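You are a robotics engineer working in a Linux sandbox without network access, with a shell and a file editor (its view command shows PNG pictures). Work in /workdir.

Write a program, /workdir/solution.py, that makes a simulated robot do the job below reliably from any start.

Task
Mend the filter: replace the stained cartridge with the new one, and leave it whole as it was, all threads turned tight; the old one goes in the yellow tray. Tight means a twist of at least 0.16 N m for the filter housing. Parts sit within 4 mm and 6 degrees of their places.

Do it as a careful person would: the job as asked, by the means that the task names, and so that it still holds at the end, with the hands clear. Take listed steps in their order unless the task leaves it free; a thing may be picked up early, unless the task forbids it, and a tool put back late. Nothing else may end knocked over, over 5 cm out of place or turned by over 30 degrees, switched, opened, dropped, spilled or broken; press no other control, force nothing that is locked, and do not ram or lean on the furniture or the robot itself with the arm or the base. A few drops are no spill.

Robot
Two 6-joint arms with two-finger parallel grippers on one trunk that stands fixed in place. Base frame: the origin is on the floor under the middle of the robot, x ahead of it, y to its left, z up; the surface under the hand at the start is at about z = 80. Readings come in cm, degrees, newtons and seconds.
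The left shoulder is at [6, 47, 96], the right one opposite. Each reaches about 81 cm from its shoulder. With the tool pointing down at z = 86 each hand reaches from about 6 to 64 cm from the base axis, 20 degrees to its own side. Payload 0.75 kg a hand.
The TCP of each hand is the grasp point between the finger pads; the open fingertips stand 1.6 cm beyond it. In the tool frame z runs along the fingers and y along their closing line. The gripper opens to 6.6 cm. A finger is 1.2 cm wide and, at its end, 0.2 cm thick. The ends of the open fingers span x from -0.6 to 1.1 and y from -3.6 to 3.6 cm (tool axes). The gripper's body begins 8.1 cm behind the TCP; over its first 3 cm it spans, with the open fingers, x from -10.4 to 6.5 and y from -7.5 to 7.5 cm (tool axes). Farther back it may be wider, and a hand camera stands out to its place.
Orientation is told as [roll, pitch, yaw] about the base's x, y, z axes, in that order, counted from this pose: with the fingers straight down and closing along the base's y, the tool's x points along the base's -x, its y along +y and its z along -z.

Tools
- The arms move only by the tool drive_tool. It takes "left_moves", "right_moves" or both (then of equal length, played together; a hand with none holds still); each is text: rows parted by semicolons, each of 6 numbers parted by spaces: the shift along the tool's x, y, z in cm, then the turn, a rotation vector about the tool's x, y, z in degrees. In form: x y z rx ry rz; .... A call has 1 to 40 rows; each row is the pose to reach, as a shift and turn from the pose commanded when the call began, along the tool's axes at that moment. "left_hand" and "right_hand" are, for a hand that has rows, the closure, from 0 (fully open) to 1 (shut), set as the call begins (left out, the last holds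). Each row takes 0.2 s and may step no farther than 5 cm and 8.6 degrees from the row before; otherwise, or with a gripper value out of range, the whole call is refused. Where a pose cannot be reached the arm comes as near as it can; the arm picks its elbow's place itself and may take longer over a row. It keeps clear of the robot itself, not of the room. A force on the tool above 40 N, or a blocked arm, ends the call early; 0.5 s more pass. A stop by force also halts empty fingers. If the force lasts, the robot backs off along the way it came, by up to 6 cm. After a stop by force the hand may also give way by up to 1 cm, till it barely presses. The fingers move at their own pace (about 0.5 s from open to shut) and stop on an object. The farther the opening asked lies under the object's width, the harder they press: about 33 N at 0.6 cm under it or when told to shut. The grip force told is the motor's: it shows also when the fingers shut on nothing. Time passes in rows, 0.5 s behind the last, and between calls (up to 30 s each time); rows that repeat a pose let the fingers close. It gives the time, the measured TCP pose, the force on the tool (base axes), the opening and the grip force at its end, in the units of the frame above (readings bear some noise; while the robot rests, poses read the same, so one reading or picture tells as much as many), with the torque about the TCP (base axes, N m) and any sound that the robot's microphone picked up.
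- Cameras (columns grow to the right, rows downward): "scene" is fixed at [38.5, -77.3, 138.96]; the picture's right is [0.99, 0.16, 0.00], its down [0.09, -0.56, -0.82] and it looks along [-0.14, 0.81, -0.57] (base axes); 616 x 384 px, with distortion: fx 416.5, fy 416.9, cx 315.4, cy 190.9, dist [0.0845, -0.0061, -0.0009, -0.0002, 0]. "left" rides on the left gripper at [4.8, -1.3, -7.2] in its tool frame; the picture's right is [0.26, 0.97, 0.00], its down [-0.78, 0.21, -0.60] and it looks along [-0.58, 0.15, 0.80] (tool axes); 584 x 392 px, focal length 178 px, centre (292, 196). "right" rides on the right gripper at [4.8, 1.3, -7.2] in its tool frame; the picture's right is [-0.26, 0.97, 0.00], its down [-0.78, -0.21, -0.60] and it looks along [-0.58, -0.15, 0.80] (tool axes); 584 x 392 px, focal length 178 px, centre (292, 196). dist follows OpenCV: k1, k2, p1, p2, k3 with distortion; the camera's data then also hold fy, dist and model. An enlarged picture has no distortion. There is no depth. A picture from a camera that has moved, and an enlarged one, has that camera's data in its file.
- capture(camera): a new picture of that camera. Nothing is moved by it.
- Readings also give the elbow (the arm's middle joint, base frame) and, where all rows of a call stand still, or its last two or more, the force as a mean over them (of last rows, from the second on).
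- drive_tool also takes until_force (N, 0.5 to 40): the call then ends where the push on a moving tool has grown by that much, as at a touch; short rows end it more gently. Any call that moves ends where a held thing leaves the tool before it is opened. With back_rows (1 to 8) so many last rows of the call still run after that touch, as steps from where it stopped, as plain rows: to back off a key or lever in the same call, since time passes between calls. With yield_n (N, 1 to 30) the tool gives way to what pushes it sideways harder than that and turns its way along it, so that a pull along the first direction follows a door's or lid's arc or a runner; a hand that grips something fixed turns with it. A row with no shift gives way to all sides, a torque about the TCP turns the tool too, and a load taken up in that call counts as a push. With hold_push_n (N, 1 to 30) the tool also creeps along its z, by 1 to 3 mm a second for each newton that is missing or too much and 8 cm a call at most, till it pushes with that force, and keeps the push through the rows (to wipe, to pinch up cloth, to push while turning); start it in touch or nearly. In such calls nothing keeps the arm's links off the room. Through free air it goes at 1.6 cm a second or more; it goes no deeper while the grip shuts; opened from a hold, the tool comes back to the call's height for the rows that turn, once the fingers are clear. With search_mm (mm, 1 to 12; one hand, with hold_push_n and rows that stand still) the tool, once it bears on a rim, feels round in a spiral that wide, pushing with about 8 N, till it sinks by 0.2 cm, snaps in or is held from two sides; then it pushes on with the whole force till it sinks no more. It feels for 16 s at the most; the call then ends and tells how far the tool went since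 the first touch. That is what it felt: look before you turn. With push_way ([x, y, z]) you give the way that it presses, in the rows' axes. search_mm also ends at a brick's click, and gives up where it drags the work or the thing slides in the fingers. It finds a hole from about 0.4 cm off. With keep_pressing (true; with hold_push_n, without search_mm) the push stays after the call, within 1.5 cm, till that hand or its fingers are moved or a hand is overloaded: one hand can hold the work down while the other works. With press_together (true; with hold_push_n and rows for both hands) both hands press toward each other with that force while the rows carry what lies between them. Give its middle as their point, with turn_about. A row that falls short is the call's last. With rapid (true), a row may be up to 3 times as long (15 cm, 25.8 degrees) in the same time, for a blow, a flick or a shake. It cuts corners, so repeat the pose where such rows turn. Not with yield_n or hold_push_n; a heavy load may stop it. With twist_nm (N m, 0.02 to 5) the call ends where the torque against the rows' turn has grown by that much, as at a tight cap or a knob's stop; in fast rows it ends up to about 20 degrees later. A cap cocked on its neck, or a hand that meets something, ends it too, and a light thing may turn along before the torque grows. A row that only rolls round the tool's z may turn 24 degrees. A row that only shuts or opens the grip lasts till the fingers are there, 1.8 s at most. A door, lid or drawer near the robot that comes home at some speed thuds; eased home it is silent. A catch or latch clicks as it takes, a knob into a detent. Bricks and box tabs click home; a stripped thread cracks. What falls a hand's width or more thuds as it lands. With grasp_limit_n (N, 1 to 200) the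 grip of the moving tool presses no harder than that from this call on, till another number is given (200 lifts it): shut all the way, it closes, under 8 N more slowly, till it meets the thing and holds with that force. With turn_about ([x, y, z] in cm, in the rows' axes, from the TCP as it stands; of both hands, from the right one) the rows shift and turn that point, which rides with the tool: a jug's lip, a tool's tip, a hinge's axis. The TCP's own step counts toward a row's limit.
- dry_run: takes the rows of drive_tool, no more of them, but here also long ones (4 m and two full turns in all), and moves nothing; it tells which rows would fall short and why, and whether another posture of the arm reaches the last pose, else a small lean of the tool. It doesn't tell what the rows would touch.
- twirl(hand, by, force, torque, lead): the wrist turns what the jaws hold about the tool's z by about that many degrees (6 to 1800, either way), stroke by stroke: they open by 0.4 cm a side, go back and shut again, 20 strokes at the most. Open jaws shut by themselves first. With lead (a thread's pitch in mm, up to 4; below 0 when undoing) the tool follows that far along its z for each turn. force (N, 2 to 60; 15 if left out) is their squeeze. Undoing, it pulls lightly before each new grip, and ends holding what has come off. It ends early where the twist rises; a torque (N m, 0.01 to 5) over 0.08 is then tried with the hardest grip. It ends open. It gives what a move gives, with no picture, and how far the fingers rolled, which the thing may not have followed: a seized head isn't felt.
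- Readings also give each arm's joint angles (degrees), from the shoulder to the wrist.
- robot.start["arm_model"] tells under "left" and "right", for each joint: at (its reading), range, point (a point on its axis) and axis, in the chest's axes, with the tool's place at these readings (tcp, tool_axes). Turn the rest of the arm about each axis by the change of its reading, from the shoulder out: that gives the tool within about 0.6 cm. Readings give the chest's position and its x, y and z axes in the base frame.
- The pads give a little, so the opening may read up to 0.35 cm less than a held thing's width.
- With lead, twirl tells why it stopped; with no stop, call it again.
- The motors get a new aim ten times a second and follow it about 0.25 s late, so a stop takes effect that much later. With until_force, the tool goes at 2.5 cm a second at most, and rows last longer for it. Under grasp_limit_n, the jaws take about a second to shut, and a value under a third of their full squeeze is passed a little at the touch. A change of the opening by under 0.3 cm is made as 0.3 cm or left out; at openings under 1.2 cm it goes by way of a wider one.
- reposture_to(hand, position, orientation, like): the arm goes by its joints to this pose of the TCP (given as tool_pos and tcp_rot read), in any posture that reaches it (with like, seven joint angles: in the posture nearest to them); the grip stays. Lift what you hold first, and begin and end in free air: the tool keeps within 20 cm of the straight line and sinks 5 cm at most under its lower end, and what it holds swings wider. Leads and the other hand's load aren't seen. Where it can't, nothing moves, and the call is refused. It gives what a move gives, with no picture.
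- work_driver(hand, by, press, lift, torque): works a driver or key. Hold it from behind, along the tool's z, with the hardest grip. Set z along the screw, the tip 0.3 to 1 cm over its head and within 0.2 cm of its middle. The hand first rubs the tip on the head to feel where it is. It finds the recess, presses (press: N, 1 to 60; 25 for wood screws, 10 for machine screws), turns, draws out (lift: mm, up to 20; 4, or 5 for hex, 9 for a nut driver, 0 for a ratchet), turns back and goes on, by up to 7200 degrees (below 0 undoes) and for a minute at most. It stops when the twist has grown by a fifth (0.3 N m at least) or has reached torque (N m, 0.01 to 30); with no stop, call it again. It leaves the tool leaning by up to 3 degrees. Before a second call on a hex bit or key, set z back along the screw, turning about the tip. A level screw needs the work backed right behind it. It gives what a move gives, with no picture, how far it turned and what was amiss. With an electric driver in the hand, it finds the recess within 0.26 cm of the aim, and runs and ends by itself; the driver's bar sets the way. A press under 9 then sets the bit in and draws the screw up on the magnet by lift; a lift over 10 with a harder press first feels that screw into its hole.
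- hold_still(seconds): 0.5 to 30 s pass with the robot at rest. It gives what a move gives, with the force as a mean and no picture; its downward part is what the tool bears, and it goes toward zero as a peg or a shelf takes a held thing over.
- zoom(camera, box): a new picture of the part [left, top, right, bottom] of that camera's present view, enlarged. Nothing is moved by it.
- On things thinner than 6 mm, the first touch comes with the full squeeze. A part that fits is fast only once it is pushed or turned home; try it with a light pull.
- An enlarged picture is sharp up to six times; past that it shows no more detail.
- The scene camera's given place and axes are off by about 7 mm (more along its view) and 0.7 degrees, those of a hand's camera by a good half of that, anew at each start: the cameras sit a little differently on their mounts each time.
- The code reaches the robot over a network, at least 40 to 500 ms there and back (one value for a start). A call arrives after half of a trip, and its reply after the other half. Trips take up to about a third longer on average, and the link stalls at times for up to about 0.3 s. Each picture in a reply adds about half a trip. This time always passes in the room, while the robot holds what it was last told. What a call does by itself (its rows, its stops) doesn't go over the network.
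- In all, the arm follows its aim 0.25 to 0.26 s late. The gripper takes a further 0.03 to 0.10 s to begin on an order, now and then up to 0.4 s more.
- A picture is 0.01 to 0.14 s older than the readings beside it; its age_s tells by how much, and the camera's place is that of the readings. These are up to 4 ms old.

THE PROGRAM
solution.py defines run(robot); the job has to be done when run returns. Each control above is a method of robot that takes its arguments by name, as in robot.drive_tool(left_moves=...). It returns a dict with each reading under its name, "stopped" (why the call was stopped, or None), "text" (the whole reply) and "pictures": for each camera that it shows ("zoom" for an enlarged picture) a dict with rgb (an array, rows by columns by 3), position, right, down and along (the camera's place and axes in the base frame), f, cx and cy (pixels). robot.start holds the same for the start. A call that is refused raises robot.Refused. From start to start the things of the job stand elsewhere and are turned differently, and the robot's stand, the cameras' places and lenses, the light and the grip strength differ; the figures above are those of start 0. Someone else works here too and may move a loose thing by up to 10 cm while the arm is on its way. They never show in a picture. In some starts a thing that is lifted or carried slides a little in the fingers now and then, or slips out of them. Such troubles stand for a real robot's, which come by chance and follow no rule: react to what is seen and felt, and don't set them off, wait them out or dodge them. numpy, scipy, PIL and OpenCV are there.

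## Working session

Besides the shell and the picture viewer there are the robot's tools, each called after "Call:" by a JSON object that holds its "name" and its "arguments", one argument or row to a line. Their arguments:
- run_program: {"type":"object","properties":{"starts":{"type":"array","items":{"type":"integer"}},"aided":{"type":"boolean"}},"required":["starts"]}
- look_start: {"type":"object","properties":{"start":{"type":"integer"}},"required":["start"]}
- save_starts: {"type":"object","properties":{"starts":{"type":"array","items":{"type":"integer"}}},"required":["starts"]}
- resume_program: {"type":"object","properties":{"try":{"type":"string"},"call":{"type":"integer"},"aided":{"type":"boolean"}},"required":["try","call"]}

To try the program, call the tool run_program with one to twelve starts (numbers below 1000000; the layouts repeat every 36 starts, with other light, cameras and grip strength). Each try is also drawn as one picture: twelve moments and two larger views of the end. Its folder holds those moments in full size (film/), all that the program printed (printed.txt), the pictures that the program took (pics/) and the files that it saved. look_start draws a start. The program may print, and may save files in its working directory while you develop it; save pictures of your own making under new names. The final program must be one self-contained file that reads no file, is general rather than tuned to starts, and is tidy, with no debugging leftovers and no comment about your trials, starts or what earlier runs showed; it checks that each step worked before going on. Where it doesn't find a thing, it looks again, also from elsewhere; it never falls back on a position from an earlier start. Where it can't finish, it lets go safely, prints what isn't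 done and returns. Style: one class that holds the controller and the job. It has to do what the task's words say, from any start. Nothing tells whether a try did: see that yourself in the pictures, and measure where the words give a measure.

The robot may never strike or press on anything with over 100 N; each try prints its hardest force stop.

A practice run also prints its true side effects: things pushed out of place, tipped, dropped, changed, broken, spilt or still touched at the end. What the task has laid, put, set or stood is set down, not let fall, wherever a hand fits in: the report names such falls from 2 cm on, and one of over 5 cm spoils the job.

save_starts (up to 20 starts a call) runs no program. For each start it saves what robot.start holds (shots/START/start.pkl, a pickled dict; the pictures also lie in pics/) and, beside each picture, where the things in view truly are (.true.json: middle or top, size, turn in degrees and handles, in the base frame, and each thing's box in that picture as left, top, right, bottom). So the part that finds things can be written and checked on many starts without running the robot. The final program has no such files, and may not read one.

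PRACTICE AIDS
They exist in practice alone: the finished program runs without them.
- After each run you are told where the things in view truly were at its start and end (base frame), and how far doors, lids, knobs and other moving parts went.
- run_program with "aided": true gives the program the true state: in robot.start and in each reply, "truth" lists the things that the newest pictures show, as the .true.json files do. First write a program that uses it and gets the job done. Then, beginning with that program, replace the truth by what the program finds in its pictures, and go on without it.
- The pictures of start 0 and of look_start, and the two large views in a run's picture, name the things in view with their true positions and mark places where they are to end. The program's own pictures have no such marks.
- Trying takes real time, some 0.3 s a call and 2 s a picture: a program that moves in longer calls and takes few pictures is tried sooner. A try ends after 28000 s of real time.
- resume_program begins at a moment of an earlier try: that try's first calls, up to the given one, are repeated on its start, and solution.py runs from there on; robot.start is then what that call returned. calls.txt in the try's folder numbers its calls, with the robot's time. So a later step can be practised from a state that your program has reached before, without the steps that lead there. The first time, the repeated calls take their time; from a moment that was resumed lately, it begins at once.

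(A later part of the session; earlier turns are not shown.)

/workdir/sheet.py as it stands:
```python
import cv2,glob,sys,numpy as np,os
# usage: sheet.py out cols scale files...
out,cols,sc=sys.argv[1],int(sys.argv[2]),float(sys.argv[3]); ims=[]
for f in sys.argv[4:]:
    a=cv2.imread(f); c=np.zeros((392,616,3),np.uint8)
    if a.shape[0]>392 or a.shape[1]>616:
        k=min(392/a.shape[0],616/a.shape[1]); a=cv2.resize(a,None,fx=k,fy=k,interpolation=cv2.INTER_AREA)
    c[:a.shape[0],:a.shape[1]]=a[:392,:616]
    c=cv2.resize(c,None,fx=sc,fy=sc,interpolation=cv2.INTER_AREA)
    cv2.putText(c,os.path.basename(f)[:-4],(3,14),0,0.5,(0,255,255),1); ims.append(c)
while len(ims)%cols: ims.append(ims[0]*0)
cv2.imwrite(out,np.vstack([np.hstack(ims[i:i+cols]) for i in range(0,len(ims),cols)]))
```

Call:
{"name": "run_program", "arguments": {
  "starts": [50416,57620,64822,72024,79225,86427,93629,100830,108032,115233]
}}

```text
start 50416: the program ran to its end; ended at 748 s after 475 calls; force stops 0; side effects: none; picture: runs/045_start50416/film.png
truly, at the start (base frame, cm): cartridge middle [39.5, 8.8, 84.6], turned -116.0 degrees; filter housing middle [46.5, -5.0, 90.0], turned -90.0 degrees; stained cartridge middle [46.5, -5.0, 88.8], turned -90.0 degrees; scrap top [45.0, -27.5, 80.4], turned -88.0 degrees; yellow tray middle [45.0, -27.5, 81.1], turned -88.0 degrees; water filter base middle [46.5, -8.8, 87.0], turned -90.0 degrees; mug middle [64.0, -36.0, 84.7], turned -120.0 degrees; rice cooker heat dial middle [69.3, -18.8, 85.2], turned to 210.0 degrees (shut 210.0, open 0.0); small sauce bowl middle [64.5, -7.0, 82.5], turned -120.0 degrees; dial middle [65.0, 4.0, 84.8], turned to 0.0 degrees (shut 0.0, open 355.0); small rice bowl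 middle [53.2, 34.0, 82.8], turned -100.0 degrees; ginger root middle [63.5, 12.0, 81.1], turned -10.0 degrees; striped tea towel middle [46.1, -54.7, 80.1], its own corners [[34.8, -41.3, 80.1], [34.4, -67.0, 80.1], [56.6, -67.7, 80.3], [57.1, -42.0, 80.1]], 100% lying open; kitchen timer middle [65.0, 4.0, 81.7], turned -100.0 degrees
truly, at the end (base frame, cm): cartridge middle [46.4, -5.0, 88.8], turned -72.0 degrees; filter housing middle [46.4, -5.0, 90.0], turned -6.0 degrees; stained cartridge middle [44.9, -27.3, 85.0], turned -109.0 degrees; scrap top [45.0, -27.5, 80.4], turned -88.0 degrees; yellow tray middle [45.0, -27.5, 81.1], turned -88.0 degrees; water filter base middle [46.2, -8.8, 87.0], turned -92.0 degrees; small rice bowl middle [53.2, 34.0, 82.8], turned -100.0 degrees; dial middle [65.0, 4.0, 84.8], turned to 0.0 degrees (shut 0.0, open 355.0); ginger root middle [63.5, 12.0, 81.1], turned -10.0 degrees; kitchen timer middle [65.0, 4.0, 81.7], turned -100.0 degrees; mug middle [64.0, -36.0, 84.7], turned -120.0 degrees; small sauce bowl middle [64.5, -7.0, 82.5], turned -120.0 degrees; rice cooker heat dial middle [69.3, -18.8, 85.2], turned to 210.0 degrees (shut 210.0, open 0.0); induction plate heat dial middle [66.4, 29.0, 83.7], turned to 210.0 degrees (shut 210.0, open 0.0); pepper mill's head middle [75.0, 0.0, 94.7], turned to 0.0 degrees (shut 0.0, open 360.0); striped tea towel middle [46.1, -54.7, 80.1], its own corners [[34.8, -41.3, 80.1], [34.4, -67.0, 80.1], [56.6, -67.7, 80.3], [57.1, -42.0, 80.1]], 100% lying open
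truly, parts that move: rice cooker heat dial turns from 210 (shut) to 0 (open) degrees: 210 at the start, 210 to 210 on the way, 210 at the end; dial turns from 0 (shut) to 355 (open) degrees: 0 at the start, 0 to 0 on the way, 0 at the end; induction plate heat dial turns from 210 (shut) to 0 (open) degrees: 210 at the start, 210 to 210 on the way, 210 at the end; pepper mill's head turns from 0 (shut) to 360 (open) degrees: 0 at the start, 0 to 0 on the way, 0 at the end; kettle lid turns from 0 (shut) to 82 (open) degrees: -0 at the start, -0 to -0 on the way, -0 at the end; kettle switch turns from 0 (shut) to 14 (open) degrees: 0 at the start, 0 to 0 on the way, 0 at the end
The housing is down on its seat, tightened with about 0.64 N m.
The filter is mended.

start 57620: the program ran to its end; ended at 709 s after 405 calls; force stops 0; side effects: none; picture: runs/045_start57620/film.png
truly, at the start (base frame, cm): cartridge middle [35.5, 17.6, 84.6], turned 17.0 degrees; filter housing middle [41.5, 5.0, 90.0], turned -90.0 degrees; stained cartridge middle [41.5, 5.0, 88.8], turned -90.0 degrees; scrap top [40.0, -17.5, 80.4], turned -88.0 degrees; yellow tray middle [40.0, -17.5, 81.1], turned -88.0 degrees; water filter base middle [41.5, 1.2, 87.0], turned -90.0 degrees; small sauce bowl middle [59.5, 3.0, 82.5], turned -120.0 degrees; mug middle [59.0, -26.0, 84.7], turned -120.0 degrees; rice cooker heat dial middle [64.3, -8.8, 85.2], turned to 210.0 degrees (shut 210.0, open 0.0); dial middle [60.0, 14.0, 84.8], turned to 0.0 degrees (shut 0.0, open 355.0); kitchen timer middle [60.0, 14.0, 81.7], turned -100.0 degrees
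truly, at the end (base frame, cm): cartridge middle [41.7, 5.0, 88.8], turned -4.0 degrees; filter housing middle [41.7, 5.1, 90.0], turned -33.0 degrees; stained cartridge middle [40.2, -17.4, 85.0], turned -125.0 degrees; scrap top [40.0, -17.5, 80.4], turned -88.0 degrees; yellow tray middle [40.0, -17.5, 81.1], turned -88.0 degrees; water filter base middle [41.6, 1.2, 87.0], turned -91.0 degrees; small rice bowl middle [48.2, 44.0, 82.8], turned -100.0 degrees; dial middle [60.0, 14.0, 84.8], turned to 0.0 degrees (shut 0.0, open 355.0); mug middle [59.0, -26.0, 84.7], turned -120.0 degrees; ginger root middle [58.5, 22.0, 81.1], turned -10.0 degrees; kitchen timer middle [60.0, 14.0, 81.7], turned -100.0 degrees; rice cooker heat dial middle [64.3, -8.8, 85.2], turned to 210.0 degrees (shut 210.0, open 0.0); small sauce bowl middle [59.5, 3.0, 82.5], turned -120.0 degrees; striped tea towel middle [41.1, -44.7, 80.1], its own corners [[29.8, -31.2, 80.1], [29.4, -57.0, 80.1], [51.6, -57.7, 80.3], [52.1, -32.0, 80.1]], 100% lying open; induction plate heat dial middle [61.4, 39.0, 83.7], turned to 210.0 degrees (shut 210.0, open 0.0); pepper mill's head middle [70.0, 10.0, 94.7], turned to 0.0 degrees (shut 0.0, open 360.0)
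truly, parts that move: rice cooker heat dial turns from 210 (shut) to 0 (open) degrees: 210 at the start, 210 to 210 on the way, 210 at the end; dial turns from 0 (shut) to 355 (open) degrees: 0 at the start, 0 to 0 on the way, 0 at the end; induction plate heat dial turns from 210 (shut) to 0 (open) degrees: 210 at the start, 210 to 210 on the way, 210 at the end; pepper mill's head turns from 0 (shut) to 360 (open) degrees: 0 at the start, 0 to 0 on the way, 0 at the end; kettle switch turns from 0 (shut) to 14 (open) degrees: 0 at the start, 0 to 0 on the way, 0 at the end; kettle lid turns from 0 (shut) to 82 (open) degrees: -0 at the start, -0 to -0 on the way, -0 at the end
The housing is down on its seat, tightened with about 0.61 N m.
The filter is mended.

start 64822: the program ran to its end; ended at 668 s after 413 calls; force stops 0; side effects: none; picture: runs/045_start64822/film.png
truly, at the start (base frame, cm): cartridge middle [42.4, 10.9, 84.6], turned 138.0 degrees; filter housing middle [36.5, -5.0, 90.0], turned -90.0 degrees; stained cartridge middle [36.5, -5.0, 88.8], turned -90.0 degrees; scrap top [35.0, -27.5, 80.4], turned -88.0 degrees; yellow tray middle [35.0, -27.5, 81.1], turned -88.0 degrees; water filter base middle [36.5, -8.8, 87.0], turned -90.0 degrees; mug middle [54.0, -36.0, 84.7], turned -120.0 degrees; dial middle [55.0, 4.0, 84.8], turned to 0.0 degrees (shut 0.0, open 355.0); rice cooker heat dial middle [59.3, -18.8, 85.2], turned to 210.0 degrees (shut 210.0, open 0.0); kitchen timer middle [55.0, 4.0, 81.7], turned -100.0 degrees; ginger root middle [53.5, 12.0, 81.1], turned -10.0 degrees; small sauce bowl middle [54.5, -7.0, 82.5], turned -120.0 degrees; pepper mill's head middle [65.0, 0.0, 94.7], turned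 to 0.0 degrees (shut 0.0, open 360.0); small rice bowl middle [43.2, 34.0, 82.8], turned -100.0 degrees; rice cooker lid middle [72.3, -20.1, 101.5], turned -96.0 degrees; striped tea towel middle [36.1, -54.7, 80.1], its own corners [[24.8, -41.2, 80.1], [24.4, -67.0, 80.1], [46.6, -67.7, 80.3], [47.1, -41.9, 80.1]], 100% lying open
truly, at the end (base frame, cm): cartridge middle [36.5, -5.0, 88.8], turned 123.0 degrees; filter housing middle [36.5, -5.0, 90.0], turned 90.0 degrees; stained cartridge middle [35.2, -27.5, 85.0], turned -140.0 degrees; scrap top [35.0, -27.5, 80.4], turned -88.0 degrees; yellow tray middle [35.0, -27.5, 81.1], turned -88.0 degrees; water filter base middle [36.5, -8.8, 87.0], turned -90.0 degrees; small rice bowl middle [43.2, 34.0, 82.8], turned -100.0 degrees; dial middle [55.0, 4.0, 84.8], turned to 0.0 degrees (shut 0.0, open 355.0); ginger root middle [53.5, 12.0, 81.1], turned -10.0 degrees; kitchen timer middle [55.0, 4.0, 81.7], turned -100.0 degrees; mug middle [54.0, -36.0, 84.7], turned -120.0 degrees; rice cooker heat dial middle [59.3, -18.8, 85.2], turned to 210.0 degrees (shut 210.0, open 0.0); small sauce bowl middle [54.5, -7.0, 82.5], turned -120.0 degrees; induction plate heat dial middle [56.4, 29.0, 83.7], turned to 210.0 degrees (shut 210.0, open 0.0); pepper mill's head middle [65.0, 0.0, 94.7], turned to 0.0 degrees (shut 0.0, open 360.0); striped tea towel middle [36.1, -54.7, 80.1], its own corners [[24.8, -41.2, 80.1], [24.4, -67.0, 80.1], [46.6, -67.7, 80.3], [47.1, -41.9, 80.1]], 100% lying open
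truly, parts that move: dial turns from 0 (shut) to 355 (open) degrees: 0 at the start, 0 to 0 on the way, 0 at the end; rice cooker heat dial turns from 210 (shut) to 0 (open) degrees: 210 at the start, 210 to 210 on the way, 210 at the end; pepper mill's head turns from 0 (shut) to 360 (open) degrees: 0 at the start, 0 to 0 on the way, 0 at the end; induction plate heat dial turns from 210 (shut) to 0 (open) degrees: 210 at the start, 210 to 210 on the way, 210 at the end; kettle lid turns from 0 (shut) to 82 (open) degrees: -0 at the start, -0 to -0 on the way, -0 at the end; kettle switch turns from 0 (shut) to 14 (open) degrees: 0 at the start, 0 to 0 on the way, 0 at the end
The housing is down on its seat, tightened with about 0.46 N m.
The filter is mended.

start 72024: the program ran to its end; ended at 712 s after 401 calls; force stops 0; side effects: none; picture: runs/045_start72024/film.png
truly, at the start (base frame, cm): cartridge middle [36.0, 31.4, 84.6], turned 163.0 degrees; filter housing middle [41.5, 10.0, 90.0], turned -90.0 degrees; stained cartridge middle [41.5, 10.0, 88.8], turned -90.0 degrees; scrap top [40.0, -12.5, 80.4], turned -88.0 degrees; water filter base middle [41.5, 6.2, 87.0], turned -90.0 degrees; yellow tray middle [40.0, -12.5, 81.1], turned -88.0 degrees; dial middle [60.0, 19.0, 84.8], turned to 0.0 degrees (shut 0.0, open 355.0); ginger root middle [58.5, 27.0, 81.1], turned -10.0 degrees; kitchen timer middle [60.0, 19.0, 81.7], turned -100.0 degrees; small sauce bowl middle [59.5, 8.0, 82.5], turned -120.0 degrees; pepper mill's head middle [70.0, 15.0, 94.7], turned to 0.0 degrees (shut 0.0, open 360.0); small rice bowl middle [48.2, 49.0, 82.8], turned -100.0 degrees; induction plate heat dial middle [61.4, 44.0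, 83.7], turned to 210.0 degrees (shut 210.0, open 0.0); rice cooker heat dial middle [64.3, -3.8, 85.2], turned to 210.0 degrees (shut 210.0, open 0.0); pepper mill middle [70.0, 15.0, 86.1], turned -90.0 degrees; mug middle [59.0, -21.0, 84.7], turned -120.0 degrees
truly, at the end (base frame, cm): cartridge middle [41.6, 10.0, 88.8], turned 75.0 degrees; filter housing middle [41.5, 10.0, 90.0], turned -13.0 degrees; stained cartridge middle [40.0, -12.8, 85.0], turned -144.0 degrees; scrap top [40.0, -12.5, 80.4], turned -88.0 degrees; yellow tray middle [40.0, -12.5, 81.1], turned -88.0 degrees; water filter base middle [41.5, 6.2, 87.0], turned -90.0 degrees; mug middle [59.0, -21.0, 84.7], turned -120.0 degrees; rice cooker heat dial middle [64.3, -3.8, 85.2], turned to 210.0 degrees (shut 210.0, open 0.0); small rice bowl middle [48.2, 49.0, 82.8], turned -100.0 degrees; dial middle [60.0, 19.0, 84.8], turned to 0.0 degrees (shut 0.0, open 355.0); small sauce bowl middle [59.5, 8.0, 82.5], turned -120.0 degrees; ginger root middle [58.5, 27.0, 81.1], turned -10.0 degrees; kitchen timer middle [60.0, 19.0, 81.7], turned -100.0 degrees; striped tea towel middle [41.1, -39.7, 80.1], its own corners [[29.8, -26.2, 80.1], [29.4, -52.0, 80.1], [51.6, -52.7, 80.3], [52.1, -27.0, 80.1]], 100% lying open; induction plate heat dial middle [61.4, 44.0, 83.7], turned to 210.0 degrees (shut 210.0, open 0.0); pepper mill's head middle [70.0, 15.0, 94.7], turned to 0.0 degrees (shut 0.0, open 360.0)
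truly, parts that move: dial turns from 0 (shut) to 355 (open) degrees: 0 at the start, 0 to 0 on the way, 0 at the end; pepper mill's head turns from 0 (shut) to 360 (open) degrees: 0 at the start, 0 to 0 on the way, 0 at the end; induction plate heat dial turns from 210 (shut) to 0 (open) degrees: 210 at the start, 210 to 210 on the way, 210 at the end; rice cooker heat dial turns from 210 (shut) to 0 (open) degrees: 210 at the start, 210 to 210 on the way, 210 at the end; kettle switch turns from 0 (shut) to 14 (open) degrees: 0 at the start, 0 to 0 on the way, 0 at the end; kettle lid turns from 0 (shut) to 82 (open) degrees: -0 at the start, -0 to -0 on the way, -0 at the end
The new cartridge has slid in the fingers.
The housing is down on its seat, tightened with about 0.53 N m.
The filter is mended.

start 79225: the program ran to its end; ended at 662 s after 403 calls; force stops 0; side effects: none; picture: runs/045_start79225/film.png
truly, at the start (base frame, cm): cartridge middle [40.0, 14.9, 84.6], turned -70.0 degrees; filter housing middle [41.5, -5.0, 90.0], turned -90.0 degrees; stained cartridge middle [41.5, -5.0, 88.8], turned -90.0 degrees; scrap top [40.0, -27.5, 80.4], turned -88.0 degrees; water filter base middle [41.5, -8.8, 87.0], turned -90.0 degrees; yellow tray middle [40.0, -27.5, 81.1], turned -88.0 degrees; dial middle [60.0, 4.0, 84.8], turned to 0.0 degrees (shut 0.0, open 355.0); small rice bowl middle [48.2, 34.0, 82.8], turned -100.0 degrees; small sauce bowl middle [59.5, -7.0, 82.5], turned -120.0 degrees; ginger root middle [58.5, 12.0, 81.1], turned -10.0 degrees; rice cooker heat dial middle [64.3, -18.8, 85.2], turned to 210.0 degrees (shut 210.0, open 0.0); kitchen timer middle [60.0, 4.0, 81.7], turned -100.0 degrees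; mug middle [59.0, -36.0, 84.7], turned -120.0 degrees
truly, at the end (base frame, cm): cartridge middle [41.4, -5.1, 88.8], turned -112.0 degrees; filter housing middle [41.4, -5.0, 90.0], turned -28.0 degrees; stained cartridge middle [40.2, -27.4, 85.0], turned -140.0 degrees; scrap top [40.0, -27.5, 80.4], turned -88.0 degrees; yellow tray middle [40.0, -27.5, 81.1], turned -88.0 degrees; water filter base middle [41.5, -8.8, 87.0], turned -90.0 degrees; small rice bowl middle [48.2, 34.0, 82.8], turned -100.0 degrees; dial middle [60.0, 4.0, 84.8], turned to 0.0 degrees (shut 0.0, open 355.0); ginger root middle [58.5, 12.0, 81.1], turned -10.0 degrees; kitchen timer middle [60.0, 4.0, 81.7], turned -100.0 degrees; mug middle [59.0, -36.0, 84.7], turned -120.0 degrees; small sauce bowl middle [59.5, -7.0, 82.5], turned -120.0 degrees; rice cooker heat dial middle [64.3, -18.8, 85.2], turned to 210.0 degrees (shut 210.0, open 0.0); induction plate heat dial middle [61.4, 29.0, 83.7], turned to 210.0 degrees (shut 210.0, open 0.0); pepper mill's head middle [70.0, 0.0, 94.7], turned to 0.0 degrees (shut 0.0, open 360.0); striped tea towel middle [41.1, -54.7, 80.1], its own corners [[29.8, -41.2, 80.1], [29.4, -67.0, 80.1], [51.6, -67.7, 80.3], [52.1, -41.9, 80.1]], 100% lying open
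truly, parts that move: dial turns from 0 (shut) to 355 (open) degrees: 0 at the start, 0 to 0 on the way, 0 at the end; rice cooker heat dial turns from 210 (shut) to 0 (open) degrees: 210 at the start, 210 to 210 on the way, 210 at the end; induction plate heat dial turns from 210 (shut) to 0 (open) degrees: 210 at the start, 210 to 210 on the way, 210 at the end; pepper mill's head turns from 0 (shut) to 360 (open) degrees: 0 at the start, 0 to 0 on the way, 0 at the end; kettle lid turns from 0 (shut) to 82 (open) degrees: -0 at the start, -0 to -0 on the way, -0 at the end; kettle switch turns from 0 (shut) to 14 (open) degrees: 0 at the start, 0 to 0 on the way, 0 at the end
The housing is down on its seat, tightened with about 0.54 N m.
The filter is mended.

start 86427: the program ran to its end; ended at 647 s after 408 calls; force stops 0; side effects: none; picture: runs/045_start86427/film.png
truly, at the start (base frame, cm): cartridge middle [48.6, 12.0, 84.6], turned -136.0 degrees; filter housing middle [41.5, -5.0, 90.0], turned -90.0 degrees; stained cartridge middle [41.5, -5.0, 88.8], turned -90.0 degrees; scrap top [40.0, -27.5, 80.4], turned -88.0 degrees; yellow tray middle [40.0, -27.5, 81.1], turned -88.0 degrees; water filter base middle [41.5, -8.8, 87.0], turned -90.0 degrees; mug middle [59.0, -36.0, 84.7], turned -120.0 degrees; rice cooker heat dial middle [64.3, -18.8, 85.2], turned to 210.0 degrees (shut 210.0, open 0.0); small sauce bowl middle [59.5, -7.0, 82.5], turned -120.0 degrees; dial middle [60.0, 4.0, 84.8], turned to 0.0 degrees (shut 0.0, open 355.0); striped tea towel middle [41.1, -54.7, 80.1], its own corners [[29.8, -41.2, 80.1], [29.4, -67.0, 80.1], [51.6, -67.7, 80.3], [52.1, -42.0, 80.1]], 100% lying open; small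 rice bowl middle [48.2, 34.0, 82.8], turned -100.0 degrees; rice cooker lid middle [77.3, -20.2, 101.5], turned -96.0 degrees; kitchen timer middle [60.0, 4.0, 81.7], turned -100.0 degrees
truly, at the end (base frame, cm): cartridge middle [41.2, -5.0, 88.8], turned -153.0 degrees; filter housing middle [41.1, -4.9, 90.0], turned 28.0 degrees; stained cartridge middle [40.1, -27.4, 85.0], turned -138.0 degrees; scrap top [40.0, -27.5, 80.4], turned -88.0 degrees; yellow tray middle [40.0, -27.5, 81.1], turned -88.0 degrees; water filter base middle [41.3, -8.7, 87.0], turned -88.0 degrees; small rice bowl middle [48.2, 34.0, 82.8], turned -100.0 degrees; dial middle [60.0, 4.0, 84.8], turned to 0.0 degrees (shut 0.0, open 355.0); ginger root middle [58.5, 12.0, 81.1], turned -10.0 degrees; kitchen timer middle [60.0, 4.0, 81.7], turned -100.0 degrees; mug middle [59.0, -36.0, 84.7], turned -120.0 degrees; small sauce bowl middle [59.5, -7.0, 82.5], turned -120.0 degrees; rice cooker heat dial middle [64.3, -18.8, 85.2], turned to 210.0 degrees (shut 210.0, open 0.0); induction plate heat dial middle [61.4, 29.0, 83.7], turned to 210.0 degrees (shut 210.0, open 0.0); striped tea towel middle [41.1, -54.7, 80.1], its own corners [[29.8, -41.2, 80.1], [29.4, -67.0, 80.1], [51.6, -67.7, 80.3], [52.1, -42.0, 80.1]], 100% lying open; pepper mill's head middle [70.0, 0.0, 94.7], turned to 0.0 degrees (shut 0.0, open 360.0)
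truly, parts that move: rice cooker heat dial turns from 210 (shut) to 0 (open) degrees: 210 at the start, 210 to 210 on the way, 210 at the end; dial turns from 0 (shut) to 355 (open) degrees: 0 at the start, 0 to 0 on the way, 0 at the end; induction plate heat dial turns from 210 (shut) to 0 (open) degrees: 210 at the start, 210 to 210 on the way, 210 at the end; pepper mill's head turns from 0 (shut) to 360 (open) degrees: 0 at the start, 0 to 0 on the way, 0 at the end; kettle lid turns from 0 (shut) to 82 (open) degrees: -0 at the start, -0 to -0 on the way, -0 at the end; kettle switch turns from 0 (shut) to 14 (open) degrees: 0 at the start, 0 to 0 on the way, 0 at the end
The housing is down on its seat, tightened with about 0.53 N m.
The filter is mended.

start 93629: the program ran to its end; ended at 626 s after 396 calls; force stops 0; side effects: none; picture: runs/045_start93629/film.png
truly, at the start (base frame, cm): cartridge middle [35.1, 12.6, 84.6], turned -163.0 degrees; filter housing middle [36.5, -5.0, 90.0], turned -90.0 degrees; stained cartridge middle [36.5, -5.0, 88.8], turned -90.0 degrees; scrap top [35.0, -27.5, 80.4], turned -88.0 degrees; water filter base middle [36.5, -8.8, 87.0], turned -90.0 degrees; yellow tray middle [35.0, -27.5, 81.1], turned -88.0 degrees; dial middle [55.0, 4.0, 84.8], turned to 0.0 degrees (shut 0.0, open 355.0); small sauce bowl middle [54.5, -7.0, 82.5], turned -120.0 degrees; rice cooker heat dial middle [59.3, -18.8, 85.2], turned to 210.0 degrees (shut 210.0, open 0.0); ginger root middle [53.5, 12.0, 81.1], turned -10.0 degrees; kitchen timer middle [55.0, 4.0, 81.7], turned -100.0 degrees; mug middle [54.0, -36.0, 84.7], turned -120.0 degrees; small rice bowl middle [43.2, 34.0, 82.8], turned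 -100.0 degrees; pepper mill's head middle [65.0, 0.0, 94.7], turned to 0.0 degrees (shut 0.0, open 360.0); induction plate heat dial middle [56.4, 29.0, 83.7], turned to 210.0 degrees (shut 210.0, open 0.0); rice cooker lid middle [72.3, -20.2, 101.5], turned -96.0 degrees
truly, at the end (base frame, cm): cartridge middle [36.5, -5.1, 88.8], turned -173.0 degrees; filter housing middle [36.4, -5.0, 90.0], turned -33.0 degrees; stained cartridge middle [34.9, -27.4, 85.0], turned -140.0 degrees; scrap top [35.0, -27.5, 80.4], turned -88.0 degrees; yellow tray middle [35.0, -27.5, 81.1], turned -88.0 degrees; water filter base middle [36.4, -8.9, 87.0], turned -91.0 degrees; small rice bowl middle [43.2, 34.0, 82.8], turned -100.0 degrees; dial middle [55.0, 4.0, 84.8], turned to 0.0 degrees (shut 0.0, open 355.0); ginger root middle [53.5, 12.0, 81.1], turned -10.0 degrees; kitchen timer middle [55.0, 4.0, 81.7], turned -100.0 degrees; mug middle [54.0, -36.0, 84.7], turned -120.0 degrees; induction plate heat dial middle [56.4, 29.0, 83.7], turned to 210.0 degrees (shut 210.0, open 0.0); rice cooker heat dial middle [59.3, -18.8, 85.2], turned to 210.0 degrees (shut 210.0, open 0.0); small sauce bowl middle [54.5, -7.0, 82.5], turned -120.0 degrees; pepper mill's head middle [65.0, 0.0, 94.7], turned to 0.0 degrees (shut 0.0, open 360.0); striped tea towel middle [36.1, -54.7, 80.1], its own corners [[24.8, -41.2, 80.1], [24.4, -67.0, 80.1], [46.6, -67.7, 80.3], [47.1, -42.0, 80.1]], 100% lying open
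truly, parts that move: dial turns from 0 (shut) to 355 (open) degrees: 0 at the start, 0 to 0 on the way, 0 at the end; rice cooker heat dial turns from 210 (shut) to 0 (open) degrees: 210 at the start, 210 to 210 on the way, 210 at the end; pepper mill's head turns from 0 (shut) to 360 (open) degrees: 0 at the start, 0 to 0 on the way, 0 at the end; induction plate heat dial turns from 210 (shut) to 0 (open) degrees: 210 at the start, 210 to 210 on the way, 210 at the end; kettle lid turns from 0 (shut) to 82 (open) degrees: -0 at the start, -0 to -0 on the way, -0 at the end; kettle switch turns from 0 (shut) to 14 (open) degrees: 0 at the start, 0 to 0 on the way, 0 at the end
The housing is down on its seat, tightened with about 0.62 N m.
The filter is mended.

start 100830: the program ran to its end; ended at 450 s after 214 calls; force stops 0; side effects: wf old on the floor; wf old was dropped, not set down; picture: runs/045_start100830/film.png
truly, at the start (base frame, cm): cartridge middle [44.1, 25.7, 84.6], turned -103.0 degrees; filter housing middle [46.5, 10.0, 90.0], turned -90.0 degrees; stained cartridge middle [46.5, 10.0, 88.8], turned -90.0 degrees; scrap top [45.0, -12.5, 80.4], turned -88.0 degrees; yellow tray middle [45.0, -12.5, 81.1], turned -88.0 degrees; water filter base middle [46.5, 6.2, 87.0], turned -90.0 degrees; dial middle [65.0, 19.0, 84.8], turned to 0.0 degrees (shut 0.0, open 355.0); small rice bowl middle [53.2, 49.0, 82.8], turned -100.0 degrees; ginger root middle [63.5, 27.0, 81.1], turned -10.0 degrees; kitchen timer middle [65.0, 19.0, 81.7], turned -100.0 degrees; small sauce bowl middle [64.5, 8.0, 82.5], turned -120.0 degrees; pepper mill's head middle [75.0, 15.0, 94.7], turned to 0.0 degrees (shut 0.0, open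 360.0)
truly, at the end (base frame, cm): cartridge middle [44.1, 25.7, 84.6], turned -103.0 degrees; filter housing middle [47.6, 38.4, 87.0], turned 4.0 degrees; scrap top [45.0, -12.5, 80.4], turned -88.0 degrees; yellow tray middle [45.0, -12.5, 81.1], turned -88.0 degrees; water filter base middle [46.4, 6.0, 87.0], turned -84.0 degrees; mug middle [64.0, -21.0, 84.7], turned -120.0 degrees; rice cooker heat dial middle [69.3, -3.8, 85.2], turned to 210.0 degrees (shut 210.0, open 0.0); small sauce bowl middle [64.5, 8.0, 82.5], turned -120.0 degrees; dial middle [65.0, 19.0, 84.8], turned to 0.0 degrees (shut 0.0, open 355.0); small rice bowl middle [53.2, 49.0, 82.8], turned -100.0 degrees; ginger root middle [63.5, 27.0, 81.1], turned -10.0 degrees; kitchen timer middle [65.0, 19.0, 81.7], turned -100.0 degrees; striped tea towel middle [46.1, -39.7, 80.1], its own corners [[34.8, -26.3, 80.1], [34.4, -52.0, 80.1], [56.6, -52.7, 80.3], [57.1, -27.0, 80.1]], 100% lying open; induction plate heat dial middle [66.4, 44.0, 83.7], turned to 210.0 degrees (shut 210.0, open 0.0)
truly, parts that move: dial turns from 0 (shut) to 355 (open) degrees: 0 at the start, 0 to 0 on the way, 0 at the end; pepper mill's head turns from 0 (shut) to 360 (open) degrees: 0 at the start, 0 to 0 on the way, 0 at the end; induction plate heat dial turns from 210 (shut) to 0 (open) degrees: 210 at the start, 210 to 210 on the way, 210 at the end; rice cooker heat dial turns from 210 (shut) to 0 (open) degrees: 210 at the start, 210 to 210 on the way, 210 at the end; kettle switch turns from 0 (shut) to 14 (open) degrees: 0 at the start, 0 to 0 on the way, 0 at the end
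Trying again: stopped in row 5 (left hand): the held thing left the tool; the commanded pose is now the measured one.
Stopped: the stained cartridge is nowhere to be seen. Not done: put the stained cartridge in the tray; fit the new cartridge; put the housing back; screw the housing tight.

start 108032: the program ran to its end; ended at 735 s after 391 calls; force stops 0; side effects: none; picture: runs/045_start108032/film.png
truly, at the start (base frame, cm): cartridge middle [52.4, 22.8, 84.6], turned 169.0 degrees; filter housing middle [46.5, 10.0, 90.0], turned -90.0 degrees; stained cartridge middle [46.5, 10.0, 88.8], turned -90.0 degrees; scrap top [45.0, -12.5, 80.4], turned -88.0 degrees; yellow tray middle [45.0, -12.5, 81.1], turned -88.0 degrees; water filter base middle [46.5, 6.2, 87.0], turned -90.0 degrees
truly, at the end (base frame, cm): cartridge middle [46.5, 10.0, 88.8], turned 105.0 degrees; filter housing middle [46.5, 10.0, 90.0], turned -30.0 degrees; stained cartridge middle [45.0, -12.5, 85.0], turned -142.0 degrees; scrap top [45.0, -12.5, 80.4], turned -88.0 degrees; yellow tray middle [45.0, -12.5, 81.1], turned -88.0 degrees; water filter base middle [46.5, 6.2, 87.0], turned -90.0 degrees; mug middle [64.0, -21.0, 84.7], turned -120.0 degrees; dial middle [65.0, 19.0, 84.8], turned to 0.0 degrees (shut 0.0, open 355.0); rice cooker heat dial middle [69.3, -3.8, 85.2], turned to 210.0 degrees (shut 210.0, open 0.0); small sauce bowl middle [64.5, 8.0, 82.5], turned -120.0 degrees; small rice bowl middle [53.2, 49.0, 82.8], turned -100.0 degrees; ginger root middle [63.5, 27.0, 81.1], turned -10.0 degrees; kitchen timer middle [65.0, 19.0, 81.7], turned -100.0 degrees; striped tea towel middle [46.1, -39.7, 80.1], its own corners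 [[34.8, -26.2, 80.1], [34.4, -52.0, 80.1], [56.6, -52.7, 80.3], [57.1, -26.9, 80.1]], 100% lying open; induction plate heat dial middle [66.4, 44.0, 83.7], turned to 210.0 degrees (shut 210.0, open 0.0)
truly, parts that move: dial turns from 0 (shut) to 355 (open) degrees: 0 at the start, 0 to 0 on the way, 0 at the end; induction plate heat dial turns from 210 (shut) to 0 (open) degrees: 210 at the start, 210 to 210 on the way, 210 at the end; pepper mill's head turns from 0 (shut) to 360 (open) degrees: 0 at the start, 0 to 0 on the way, 0 at the end; kettle switch turns from 0 (shut) to 14 (open) degrees: 0 at the start, 0 to 0 on the way, 0 at the end; rice cooker heat dial turns from 210 (shut) to 0 (open) degrees: 210 at the start, 210 to 210 on the way, 210 at the end
The housing is down on its seat, tightened with about 0.51 N m.
The filter is mended.

start 115233: the program ran to its end; ended at 684 s after 405 calls; force stops 0; side effects: none; picture: runs/045_start115233/film.png
truly, at the start (base frame, cm): cartridge middle [37.9, 17.5, 84.6], turned 60.0 degrees; filter housing middle [36.5, 5.0, 90.0], turned -90.0 degrees; stained cartridge middle [36.5, 5.0, 88.8], turned -90.0 degrees; scrap top [35.0, -17.5, 80.4], turned -88.0 degrees; yellow tray middle [35.0, -17.5, 81.1], turned -88.0 degrees; dial middle [55.0, 14.0, 84.8], turned to 0.0 degrees (shut 0.0, open 355.0); water filter base middle [36.5, 1.2, 87.0], turned -90.0 degrees; ginger root middle [53.5, 22.0, 81.1], turned -10.0 degrees; kitchen timer middle [55.0, 14.0, 81.7], turned -100.0 degrees; small rice bowl middle [43.2, 44.0, 82.8], turned -100.0 degrees; mug middle [54.0, -26.0, 84.7], turned -120.0 degrees; pepper mill's head middle [65.0, 10.0, 94.7], turned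 to 0.0 degrees (shut 0.0, open 360.0); rice cooker heat dial middle [59.3, -8.8, 85.2], turned to 210.0 degrees (shut 210.0, open 0.0); induction plate heat dial middle [56.4, 39.0, 83.7], turned to 210.0 degrees (shut 210.0, open 0.0); small sauce bowl middle [54.5, 3.0, 82.5], turned -120.0 degrees; pepper mill middle [65.0, 10.0, 86.1], turned -90.0 degrees
truly, at the end (base frame, cm): cartridge middle [36.6, 5.0, 88.8], turned 79.0 degrees; filter housing middle [36.5, 5.0, 90.0], turned -10.0 degrees; stained cartridge middle [34.5, -16.8, 85.0], turned -124.0 degrees; scrap top [35.0, -17.5, 80.4], turned -88.0 degrees; yellow tray middle [35.0, -17.5, 81.1], turned -88.0 degrees; water filter base middle [36.5, 1.2, 87.0], turned -90.0 degrees; small rice bowl middle [43.2, 44.0, 82.8], turned -100.0 degrees; mug middle [54.0, -26.0, 84.7], turned -120.0 degrees; dial middle [55.0, 14.0, 84.8], turned to 0.0 degrees (shut 0.0, open 355.0); ginger root middle [53.5, 22.0, 81.1], turned -10.0 degrees; rice cooker heat dial middle [59.3, -8.8, 85.2], turned to 210.0 degrees (shut 210.0, open 0.0); kitchen timer middle [55.0, 14.0, 81.7], turned -100.0 degrees; small sauce bowl middle [54.5, 3.0, 82.5], turned -120.0 degrees; striped tea towel middle [36.1, -44.7, 80.1], its own corners [[24.8, -31.2, 80.1], [24.4, -57.0, 80.1], [46.6, -57.7, 80.3], [47.1, -31.9, 80.1]], 100% lying open; induction plate heat dial middle [56.4, 39.0, 83.7], turned to 210.0 degrees (shut 210.0, open 0.0); pepper mill's head middle [65.0, 10.0, 94.7], turned to 0.0 degrees (shut 0.0, open 360.0)
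truly, parts that move: dial turns from 0 (shut) to 355 (open) degrees: 0 at the start, 0 to 0 on the way, 0 at the end; pepper mill's head turns from 0 (shut) to 360 (open) degrees: 0 at the start, 0 to 0 on the way, 0 at the end; rice cooker heat dial turns from 210 (shut) to 0 (open) degrees: 210 at the start, 210 to 210 on the way, 210 at the end; induction plate heat dial turns from 210 (shut) to 0 (open) degrees: 210 at the start, 210 to 210 on the way, 210 at the end; kettle switch turns from 0 (shut) to 14 (open) degrees: 0 at the start, 0 to 0 on the way, 0 at the end; kettle lid turns from 0 (shut) to 82 (open) degrees: -0 at the start, -0 to -0 on the way, -0 at the end
The housing is down on its seat, tightened with about 0.47 N m.
The filter is mended.
```

```bash
cd /workdir
R=runs/045_start100830; sed -n 140,180p $R/calls.txt | tr '\n' ';'; ls $R/pics | grep png | tail -52 | tr '\n' ' '
```

```text
140 321.2 s drive_tool;141 323.0 s drive_tool;142 323.4 s zoom;143 324.1 s capture;144 325.2 s zoom;145 327.4 s drive_tool;146 329.2 s drive_tool;147 330.9 s drive_tool;148 332.7 s drive_tool;149 334.5 s drive_tool;150 336.2 s drive_tool;151 337.5 s drive_tool;152 338.9 s drive_tool;153 343.2 s drive_tool;154 343.6 s zoom;155 344.3 s capture;156 345.3 s zoom;157 349.5 s drive_tool;158 351.4 s drive_tool;159 356.7 s drive_tool;160 359.2 s drive_tool;161 361.4 s drive_tool;162 361.8 s zoom;163 362.5 s capture;164 363.6 s capture;165 364.6 s zoom;166 366.8 s drive_tool;167 370.3 s drive_tool;168 372.1 s drive_tool;169 373.6 s drive_tool;170 375.5 s drive_tool;171 378.1 s drive_tool;172 378.5 s zoom;173 379.1 s capture;174 380.1 s zoom;175 382.3 s drive_tool;176 383.8 s drive_tool;177 384.2 s zoom;178 384.8 s capture;179 386.1 s zoom;180 386.7 s zoom;141_zoom.png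 142_left.png 143_zoom.png 161_zoom.png 162_left.png 163_zoom.png 168_zoom.png 169_left.png 170_zoom.png 173_zoom.png 174_left.png 175_zoom.png 186_zoom.png 187_left.png 188_zoom.png 195_zoom.png 196_left.png 197_right.png 198_zoom.png 206_zoom.png 207_left.png 208_zoom.png 211_zoom.png 212_left.png 213_zoom.png 214_zoom.png 215_left.png 216_right.png 220_zoom.png 221_left.png 222_zoom.png 223_right.png 224_zoom.png 225_zoom.png 226_left.png 227_right.png 230_zoom.png 231_left.png 232_zoom.png 233_right.png 235_zoom.png 236_zoom.png 237_left.png 238_right.png 241_zoom.png 242_left.png 243_zoom.png 244_right.png 245_zoom.png 246_zoom.png 247_left.png 248_right.png 
```

View /workdir/runs/045_start100830/film.png

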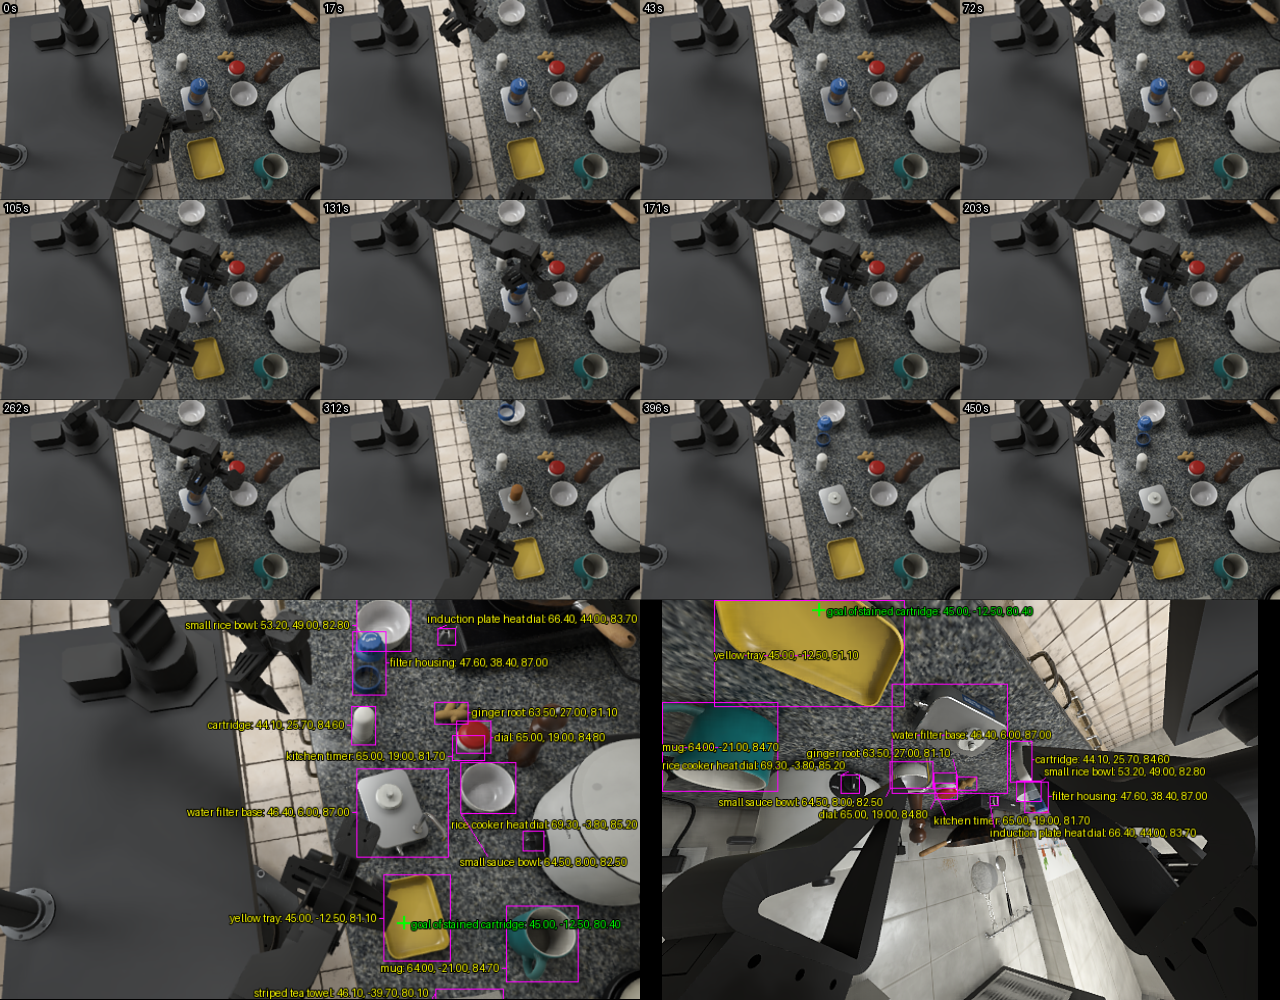

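```bash
cd /workdir && P=runs/045_start100830/pics; python sheet.py /tmp/s1.png 3 0.62 $P/186_zoom.png $P/187_left.png $P/188_zoom.png $P/195_zoom.png $P/196_left.png $P/198_zoom.png $P/206_zoom.png $P/207_left.png $P/208_zoom.png $P/211_zoom.png $P/212_left.png $P/213_zoom.png
```

```text
(no output)
```

View /tmp/s1.png

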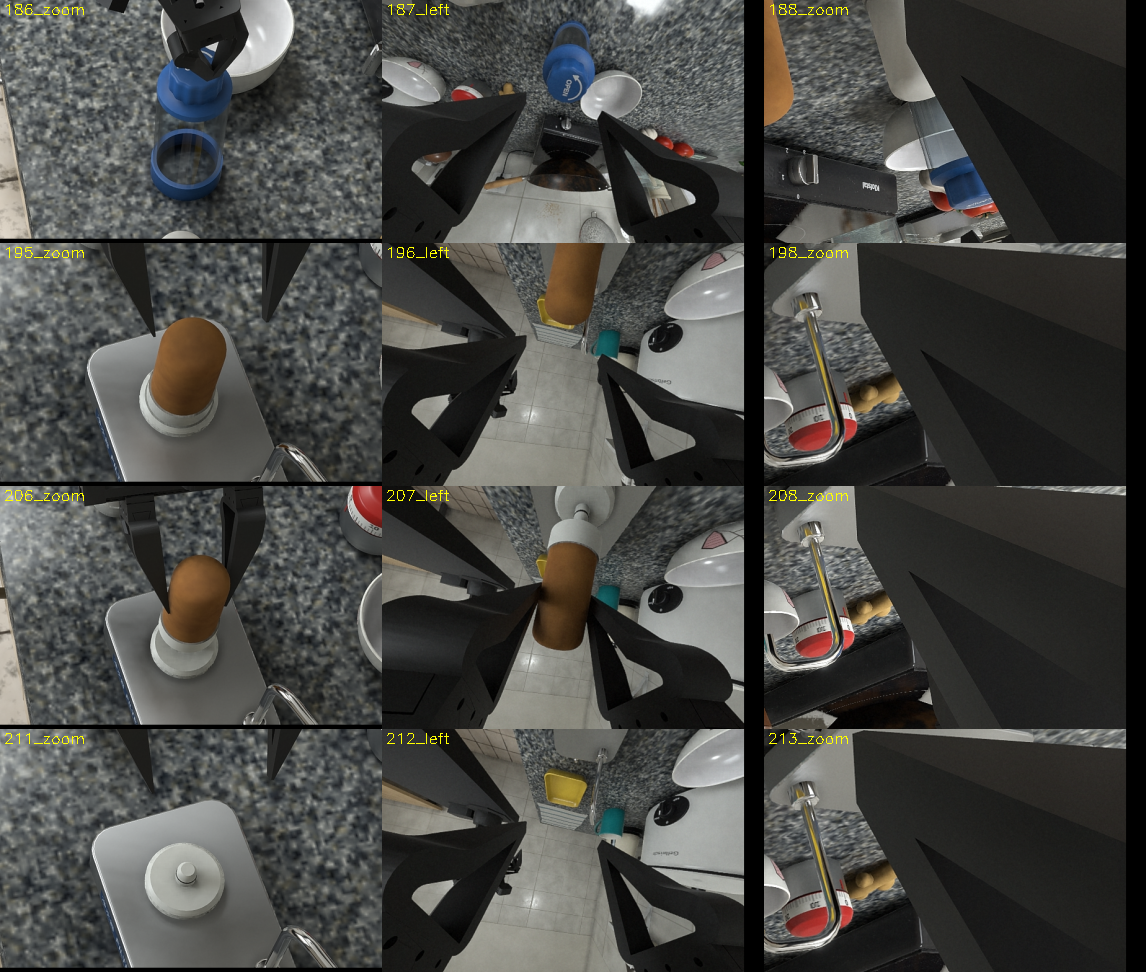

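```bash
cd /workdir
cat build.sh; cat ed.py; grep -n "def cheapest" -A5 src/*.py; grep -n "def unit" -A3 src/*.py; grep -n "def make_part\b" -A14 src/b_shape.py; sed -n 1,40p t_resc.py; ls src; grep -n "def " src/e_*.py src/*dev*.py 2>/dev/null | head -40; grep -n "safe_height\|FINGERS\|CARRY_HEIGHT" src/*.py
```

```text
#!/bin/bash
cd /workdir
if [ "$1" = final ]; then cat src/[a-z]_*.py > solution.py; else cat src/[a-z]_*.py dev_tail.py $2 > solution.py; fi
python3 -c "import ast;ast.parse(open('/workdir/solution.py').read())" && wc -l solution.py
def edit(p,*pairs):
    p='/workdir/'+p
    s=open(p).read()
    for a,b in pairs:
        if isinstance(a,tuple):
            i=s.index(a[0]); j=s.index(a[1],i) if a[1] else len(s); s=s[:i]+b+s[j:]
        else:
            assert s.count(a)==1,(a,s.count(a)); s=s.replace(a,b)
    open(p,'w').write(s)
src/a_geom.py:97:def cheapest(ways):
src/a_geom.py-98-    return min(ways, key=lambda way: way[0], default=(np.inf, None))
src/a_geom.py-99-
src/a_geom.py-100-
src/a_geom.py-101-def leaning(heading, lean):
src/a_geom.py-102-    """Tool axes with the fingers leaning out of the vertical toward a heading, closing line level."""
src/a_geom.py:72:def unit(vector):
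src/a_geom.py-73-    return vector / np.linalg.norm(vector, axis=-1, keepdims=True)
src/a_geom.py-74-
src/a_geom.py-75-
20:def make_part(name, colour, pieces, marks, freedom, **sizes):
21-    """marks (height, radius inside, radius outside) tell a part from what is around it; freedom is as in fit_part."""
22-    points = np.concatenate(pieces)
23-    return SimpleNamespace(name=name, colour=colour, pieces=pieces, marks=marks, freedom=freedom, pose=None,
24-                           points=points[::6], top=points[:, 2].max(),
25-                           radius=np.linalg.norm(points[:, :2], axis=1).max(), **sizes)
26-
27-
28-def make_parts():
29-    """The parts of the job. Each has its origin under its middle; the plate's is at the foot of the boss."""
30-    candle = lathe((2.05, 1.2), *[(2.05 * np.cos(a), 8.05 + 1.15 * np.sin(a)) for a in np.radians(range(0, 91, 10))])
31-    candle_marks = [(z, 1.2, 2.7) for z in (2.0, 4.0, 6.0, 7.6)]
32-    candle_sizes = dict(grip=5.4, depth=PAD_DEPTH, shoulder=9.2, width=4.0, rest=1.2)
33-    housing = [lathe((3.06, 0), (3.06, 1.9)), lathe((2.96, 10.95), (2.96, 11.6), (2.2, 11.8)),
34-               lathe((2.1, 11.8), (2.1, 13.7), (1.9, 14))]
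exec(open('/workdir/lib.py').read()); exec(open('/workdir/src/d_job.py').read())
import re,os
from multiprocessing import Pool
def job(run,k):
    fs=sorted(glob.glob(f'{run}/state*.pkl'),key=lambda f:int(re.search(r'state(\d+)',f)[1]))
    J=FilterMender.__new__(FilterMender); J.__dict__.update(pickle.load(open(fs[1],'rb')))
    for name,p in zip(('housing','old','new','tray','boss','plate'),make_parts()):
        p.pose=getattr(J,name).pose; setattr(J,name,p)
    self=J; J.clutter=np.zeros((0,4))
    width = self.bare.mean(1)
    self.front_edge = CHART_ORIGIN[0] + CELL * np.argmax(width > 0.3 * width.max())
    cells = CHART_POINTS[::16, ::16][self.bare[::16, ::16] == 0]
    cells = cells[(cells[:, 0] > self.front_edge + 3) & (distances(cells, self.posts()).min(1) > 3.5)]
    self.clutter = np.c_[cells[:, :2], np.tile([2.0, CLUTTER_TOP], (len(cells), 1))]
    return J
def follow(arm,poses,stat):
    for a,b in zip(poses,poses[1:]):
        for p in glide(arm,a,b,0.5):
            arm.angles=true_angles(arm,p,arm.angles); t=true_tool(arm,arm.angles,arm.errors)
            stat.append(np.r_[arm.angles,np.linalg.norm(t[0]-p[0])])
def one(run):
    rng=np.random.default_rng([int(sys.argv[2]),int(run.split('start')[1])])
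    J=job(run,0); out=['%s %s edge %.1f'%(os.path.basename(run),J.seat()[:2].round(),J.front_edge-J.seat()[0])]
    for part,goal in ((J.housing,J.parking_place),(J.old,J.tray_place),(J.new,J.cartridge_seat),(J.housing,J.housing_seat)):
        arm,lean=J.choose(part,goal); g=goal(arm,None); a=[J.approach(arm,part,f,lean) for f in (part.pose[0],g)]
        s=gripping(part.pose[0]+part.grip*UP,a[0][1],lean,part.depth); arm.load,arm.hold=part,between(s,part.pose); e=J.holding(arm,g,a[1][1],lean)
        hs=[J.safe_height(arm,ps)-(s[0]-part.pose[0])[2]-80 for ps in ([s],glide(arm,s,e),[e])]; arm.load=None
        line='  %s %s%d(%+d,%+d|%d) %s h%s'%(part.name[:3],arm.hand[0],lean,a[0][1]-bearing(arm,part.pose[0]),a[1][1]-bearing(arm,g),a[0][0]+a[1][0],(g-J.seat())[:2].round(),np.round(hs).astype(int))
        start=part.pose
        for trial in range(int(sys.argv[3])):
            while True:
                m=start[0]+rng.random()*(g-start[0])+rng.normal(0,5,3); m[2]=80+part.radius; R=lying(rng.random()*360)
                part.pose=m-R[:,2]*part.top/2,R
                ends=np.array([along(part,k) for k in (0.1,.5,.9)])
                if distances(ends,J.posts(part)).min()>part.radius-0.5 and m[0]>J.front_edge+2: break
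            line+=' | %s'%(m-J.seat())[:2].round()
            for stage in range(4):
                t=time.process_time()
                try: arm,side,lean,end=J.plan_rescue(part)
                except RuntimeError: line+=' FAIL'; break
a_geom.py
b_shape.py
c_arm.py
d_job.py
src/a_geom.py:40:CARRY_HEIGHT = COUNTER + 17.0
src/c_arm.py:111:FINGERS = np.concatenate([finger(OPEN, side, np.linspace(0, 1, 6)) for side in (-1, 1)])
src/c_arm.py:130:    fingers, palm = (pose[0] + points @ pose[1].T for points in (FINGERS, PALM))
src/d_job.py:130:            height = self.safe_height(arm, glide(arm, here, pose)) if arm.load else TRAVEL_HEIGHT
src/d_job.py:430:    def safe_height(self, arm, poses):
src/d_job.py:433:        shape = np.r_[FINGERS, PALM, arm.hold[0] + arm.load.points @ arm.hold[1].T]
src/d_job.py:442:        posts, point, rise = self.posts(part, foot), foot + part.grip * UP, CARRY_HEIGHT - foot[2]
src/d_job.py:555:        top = self.safe_height(arm, [arm.origin]) - arm.origin[0][2]
src/d_job.py:567:            rise = self.safe_height(arm, [pose]) - pose[0][2]
```

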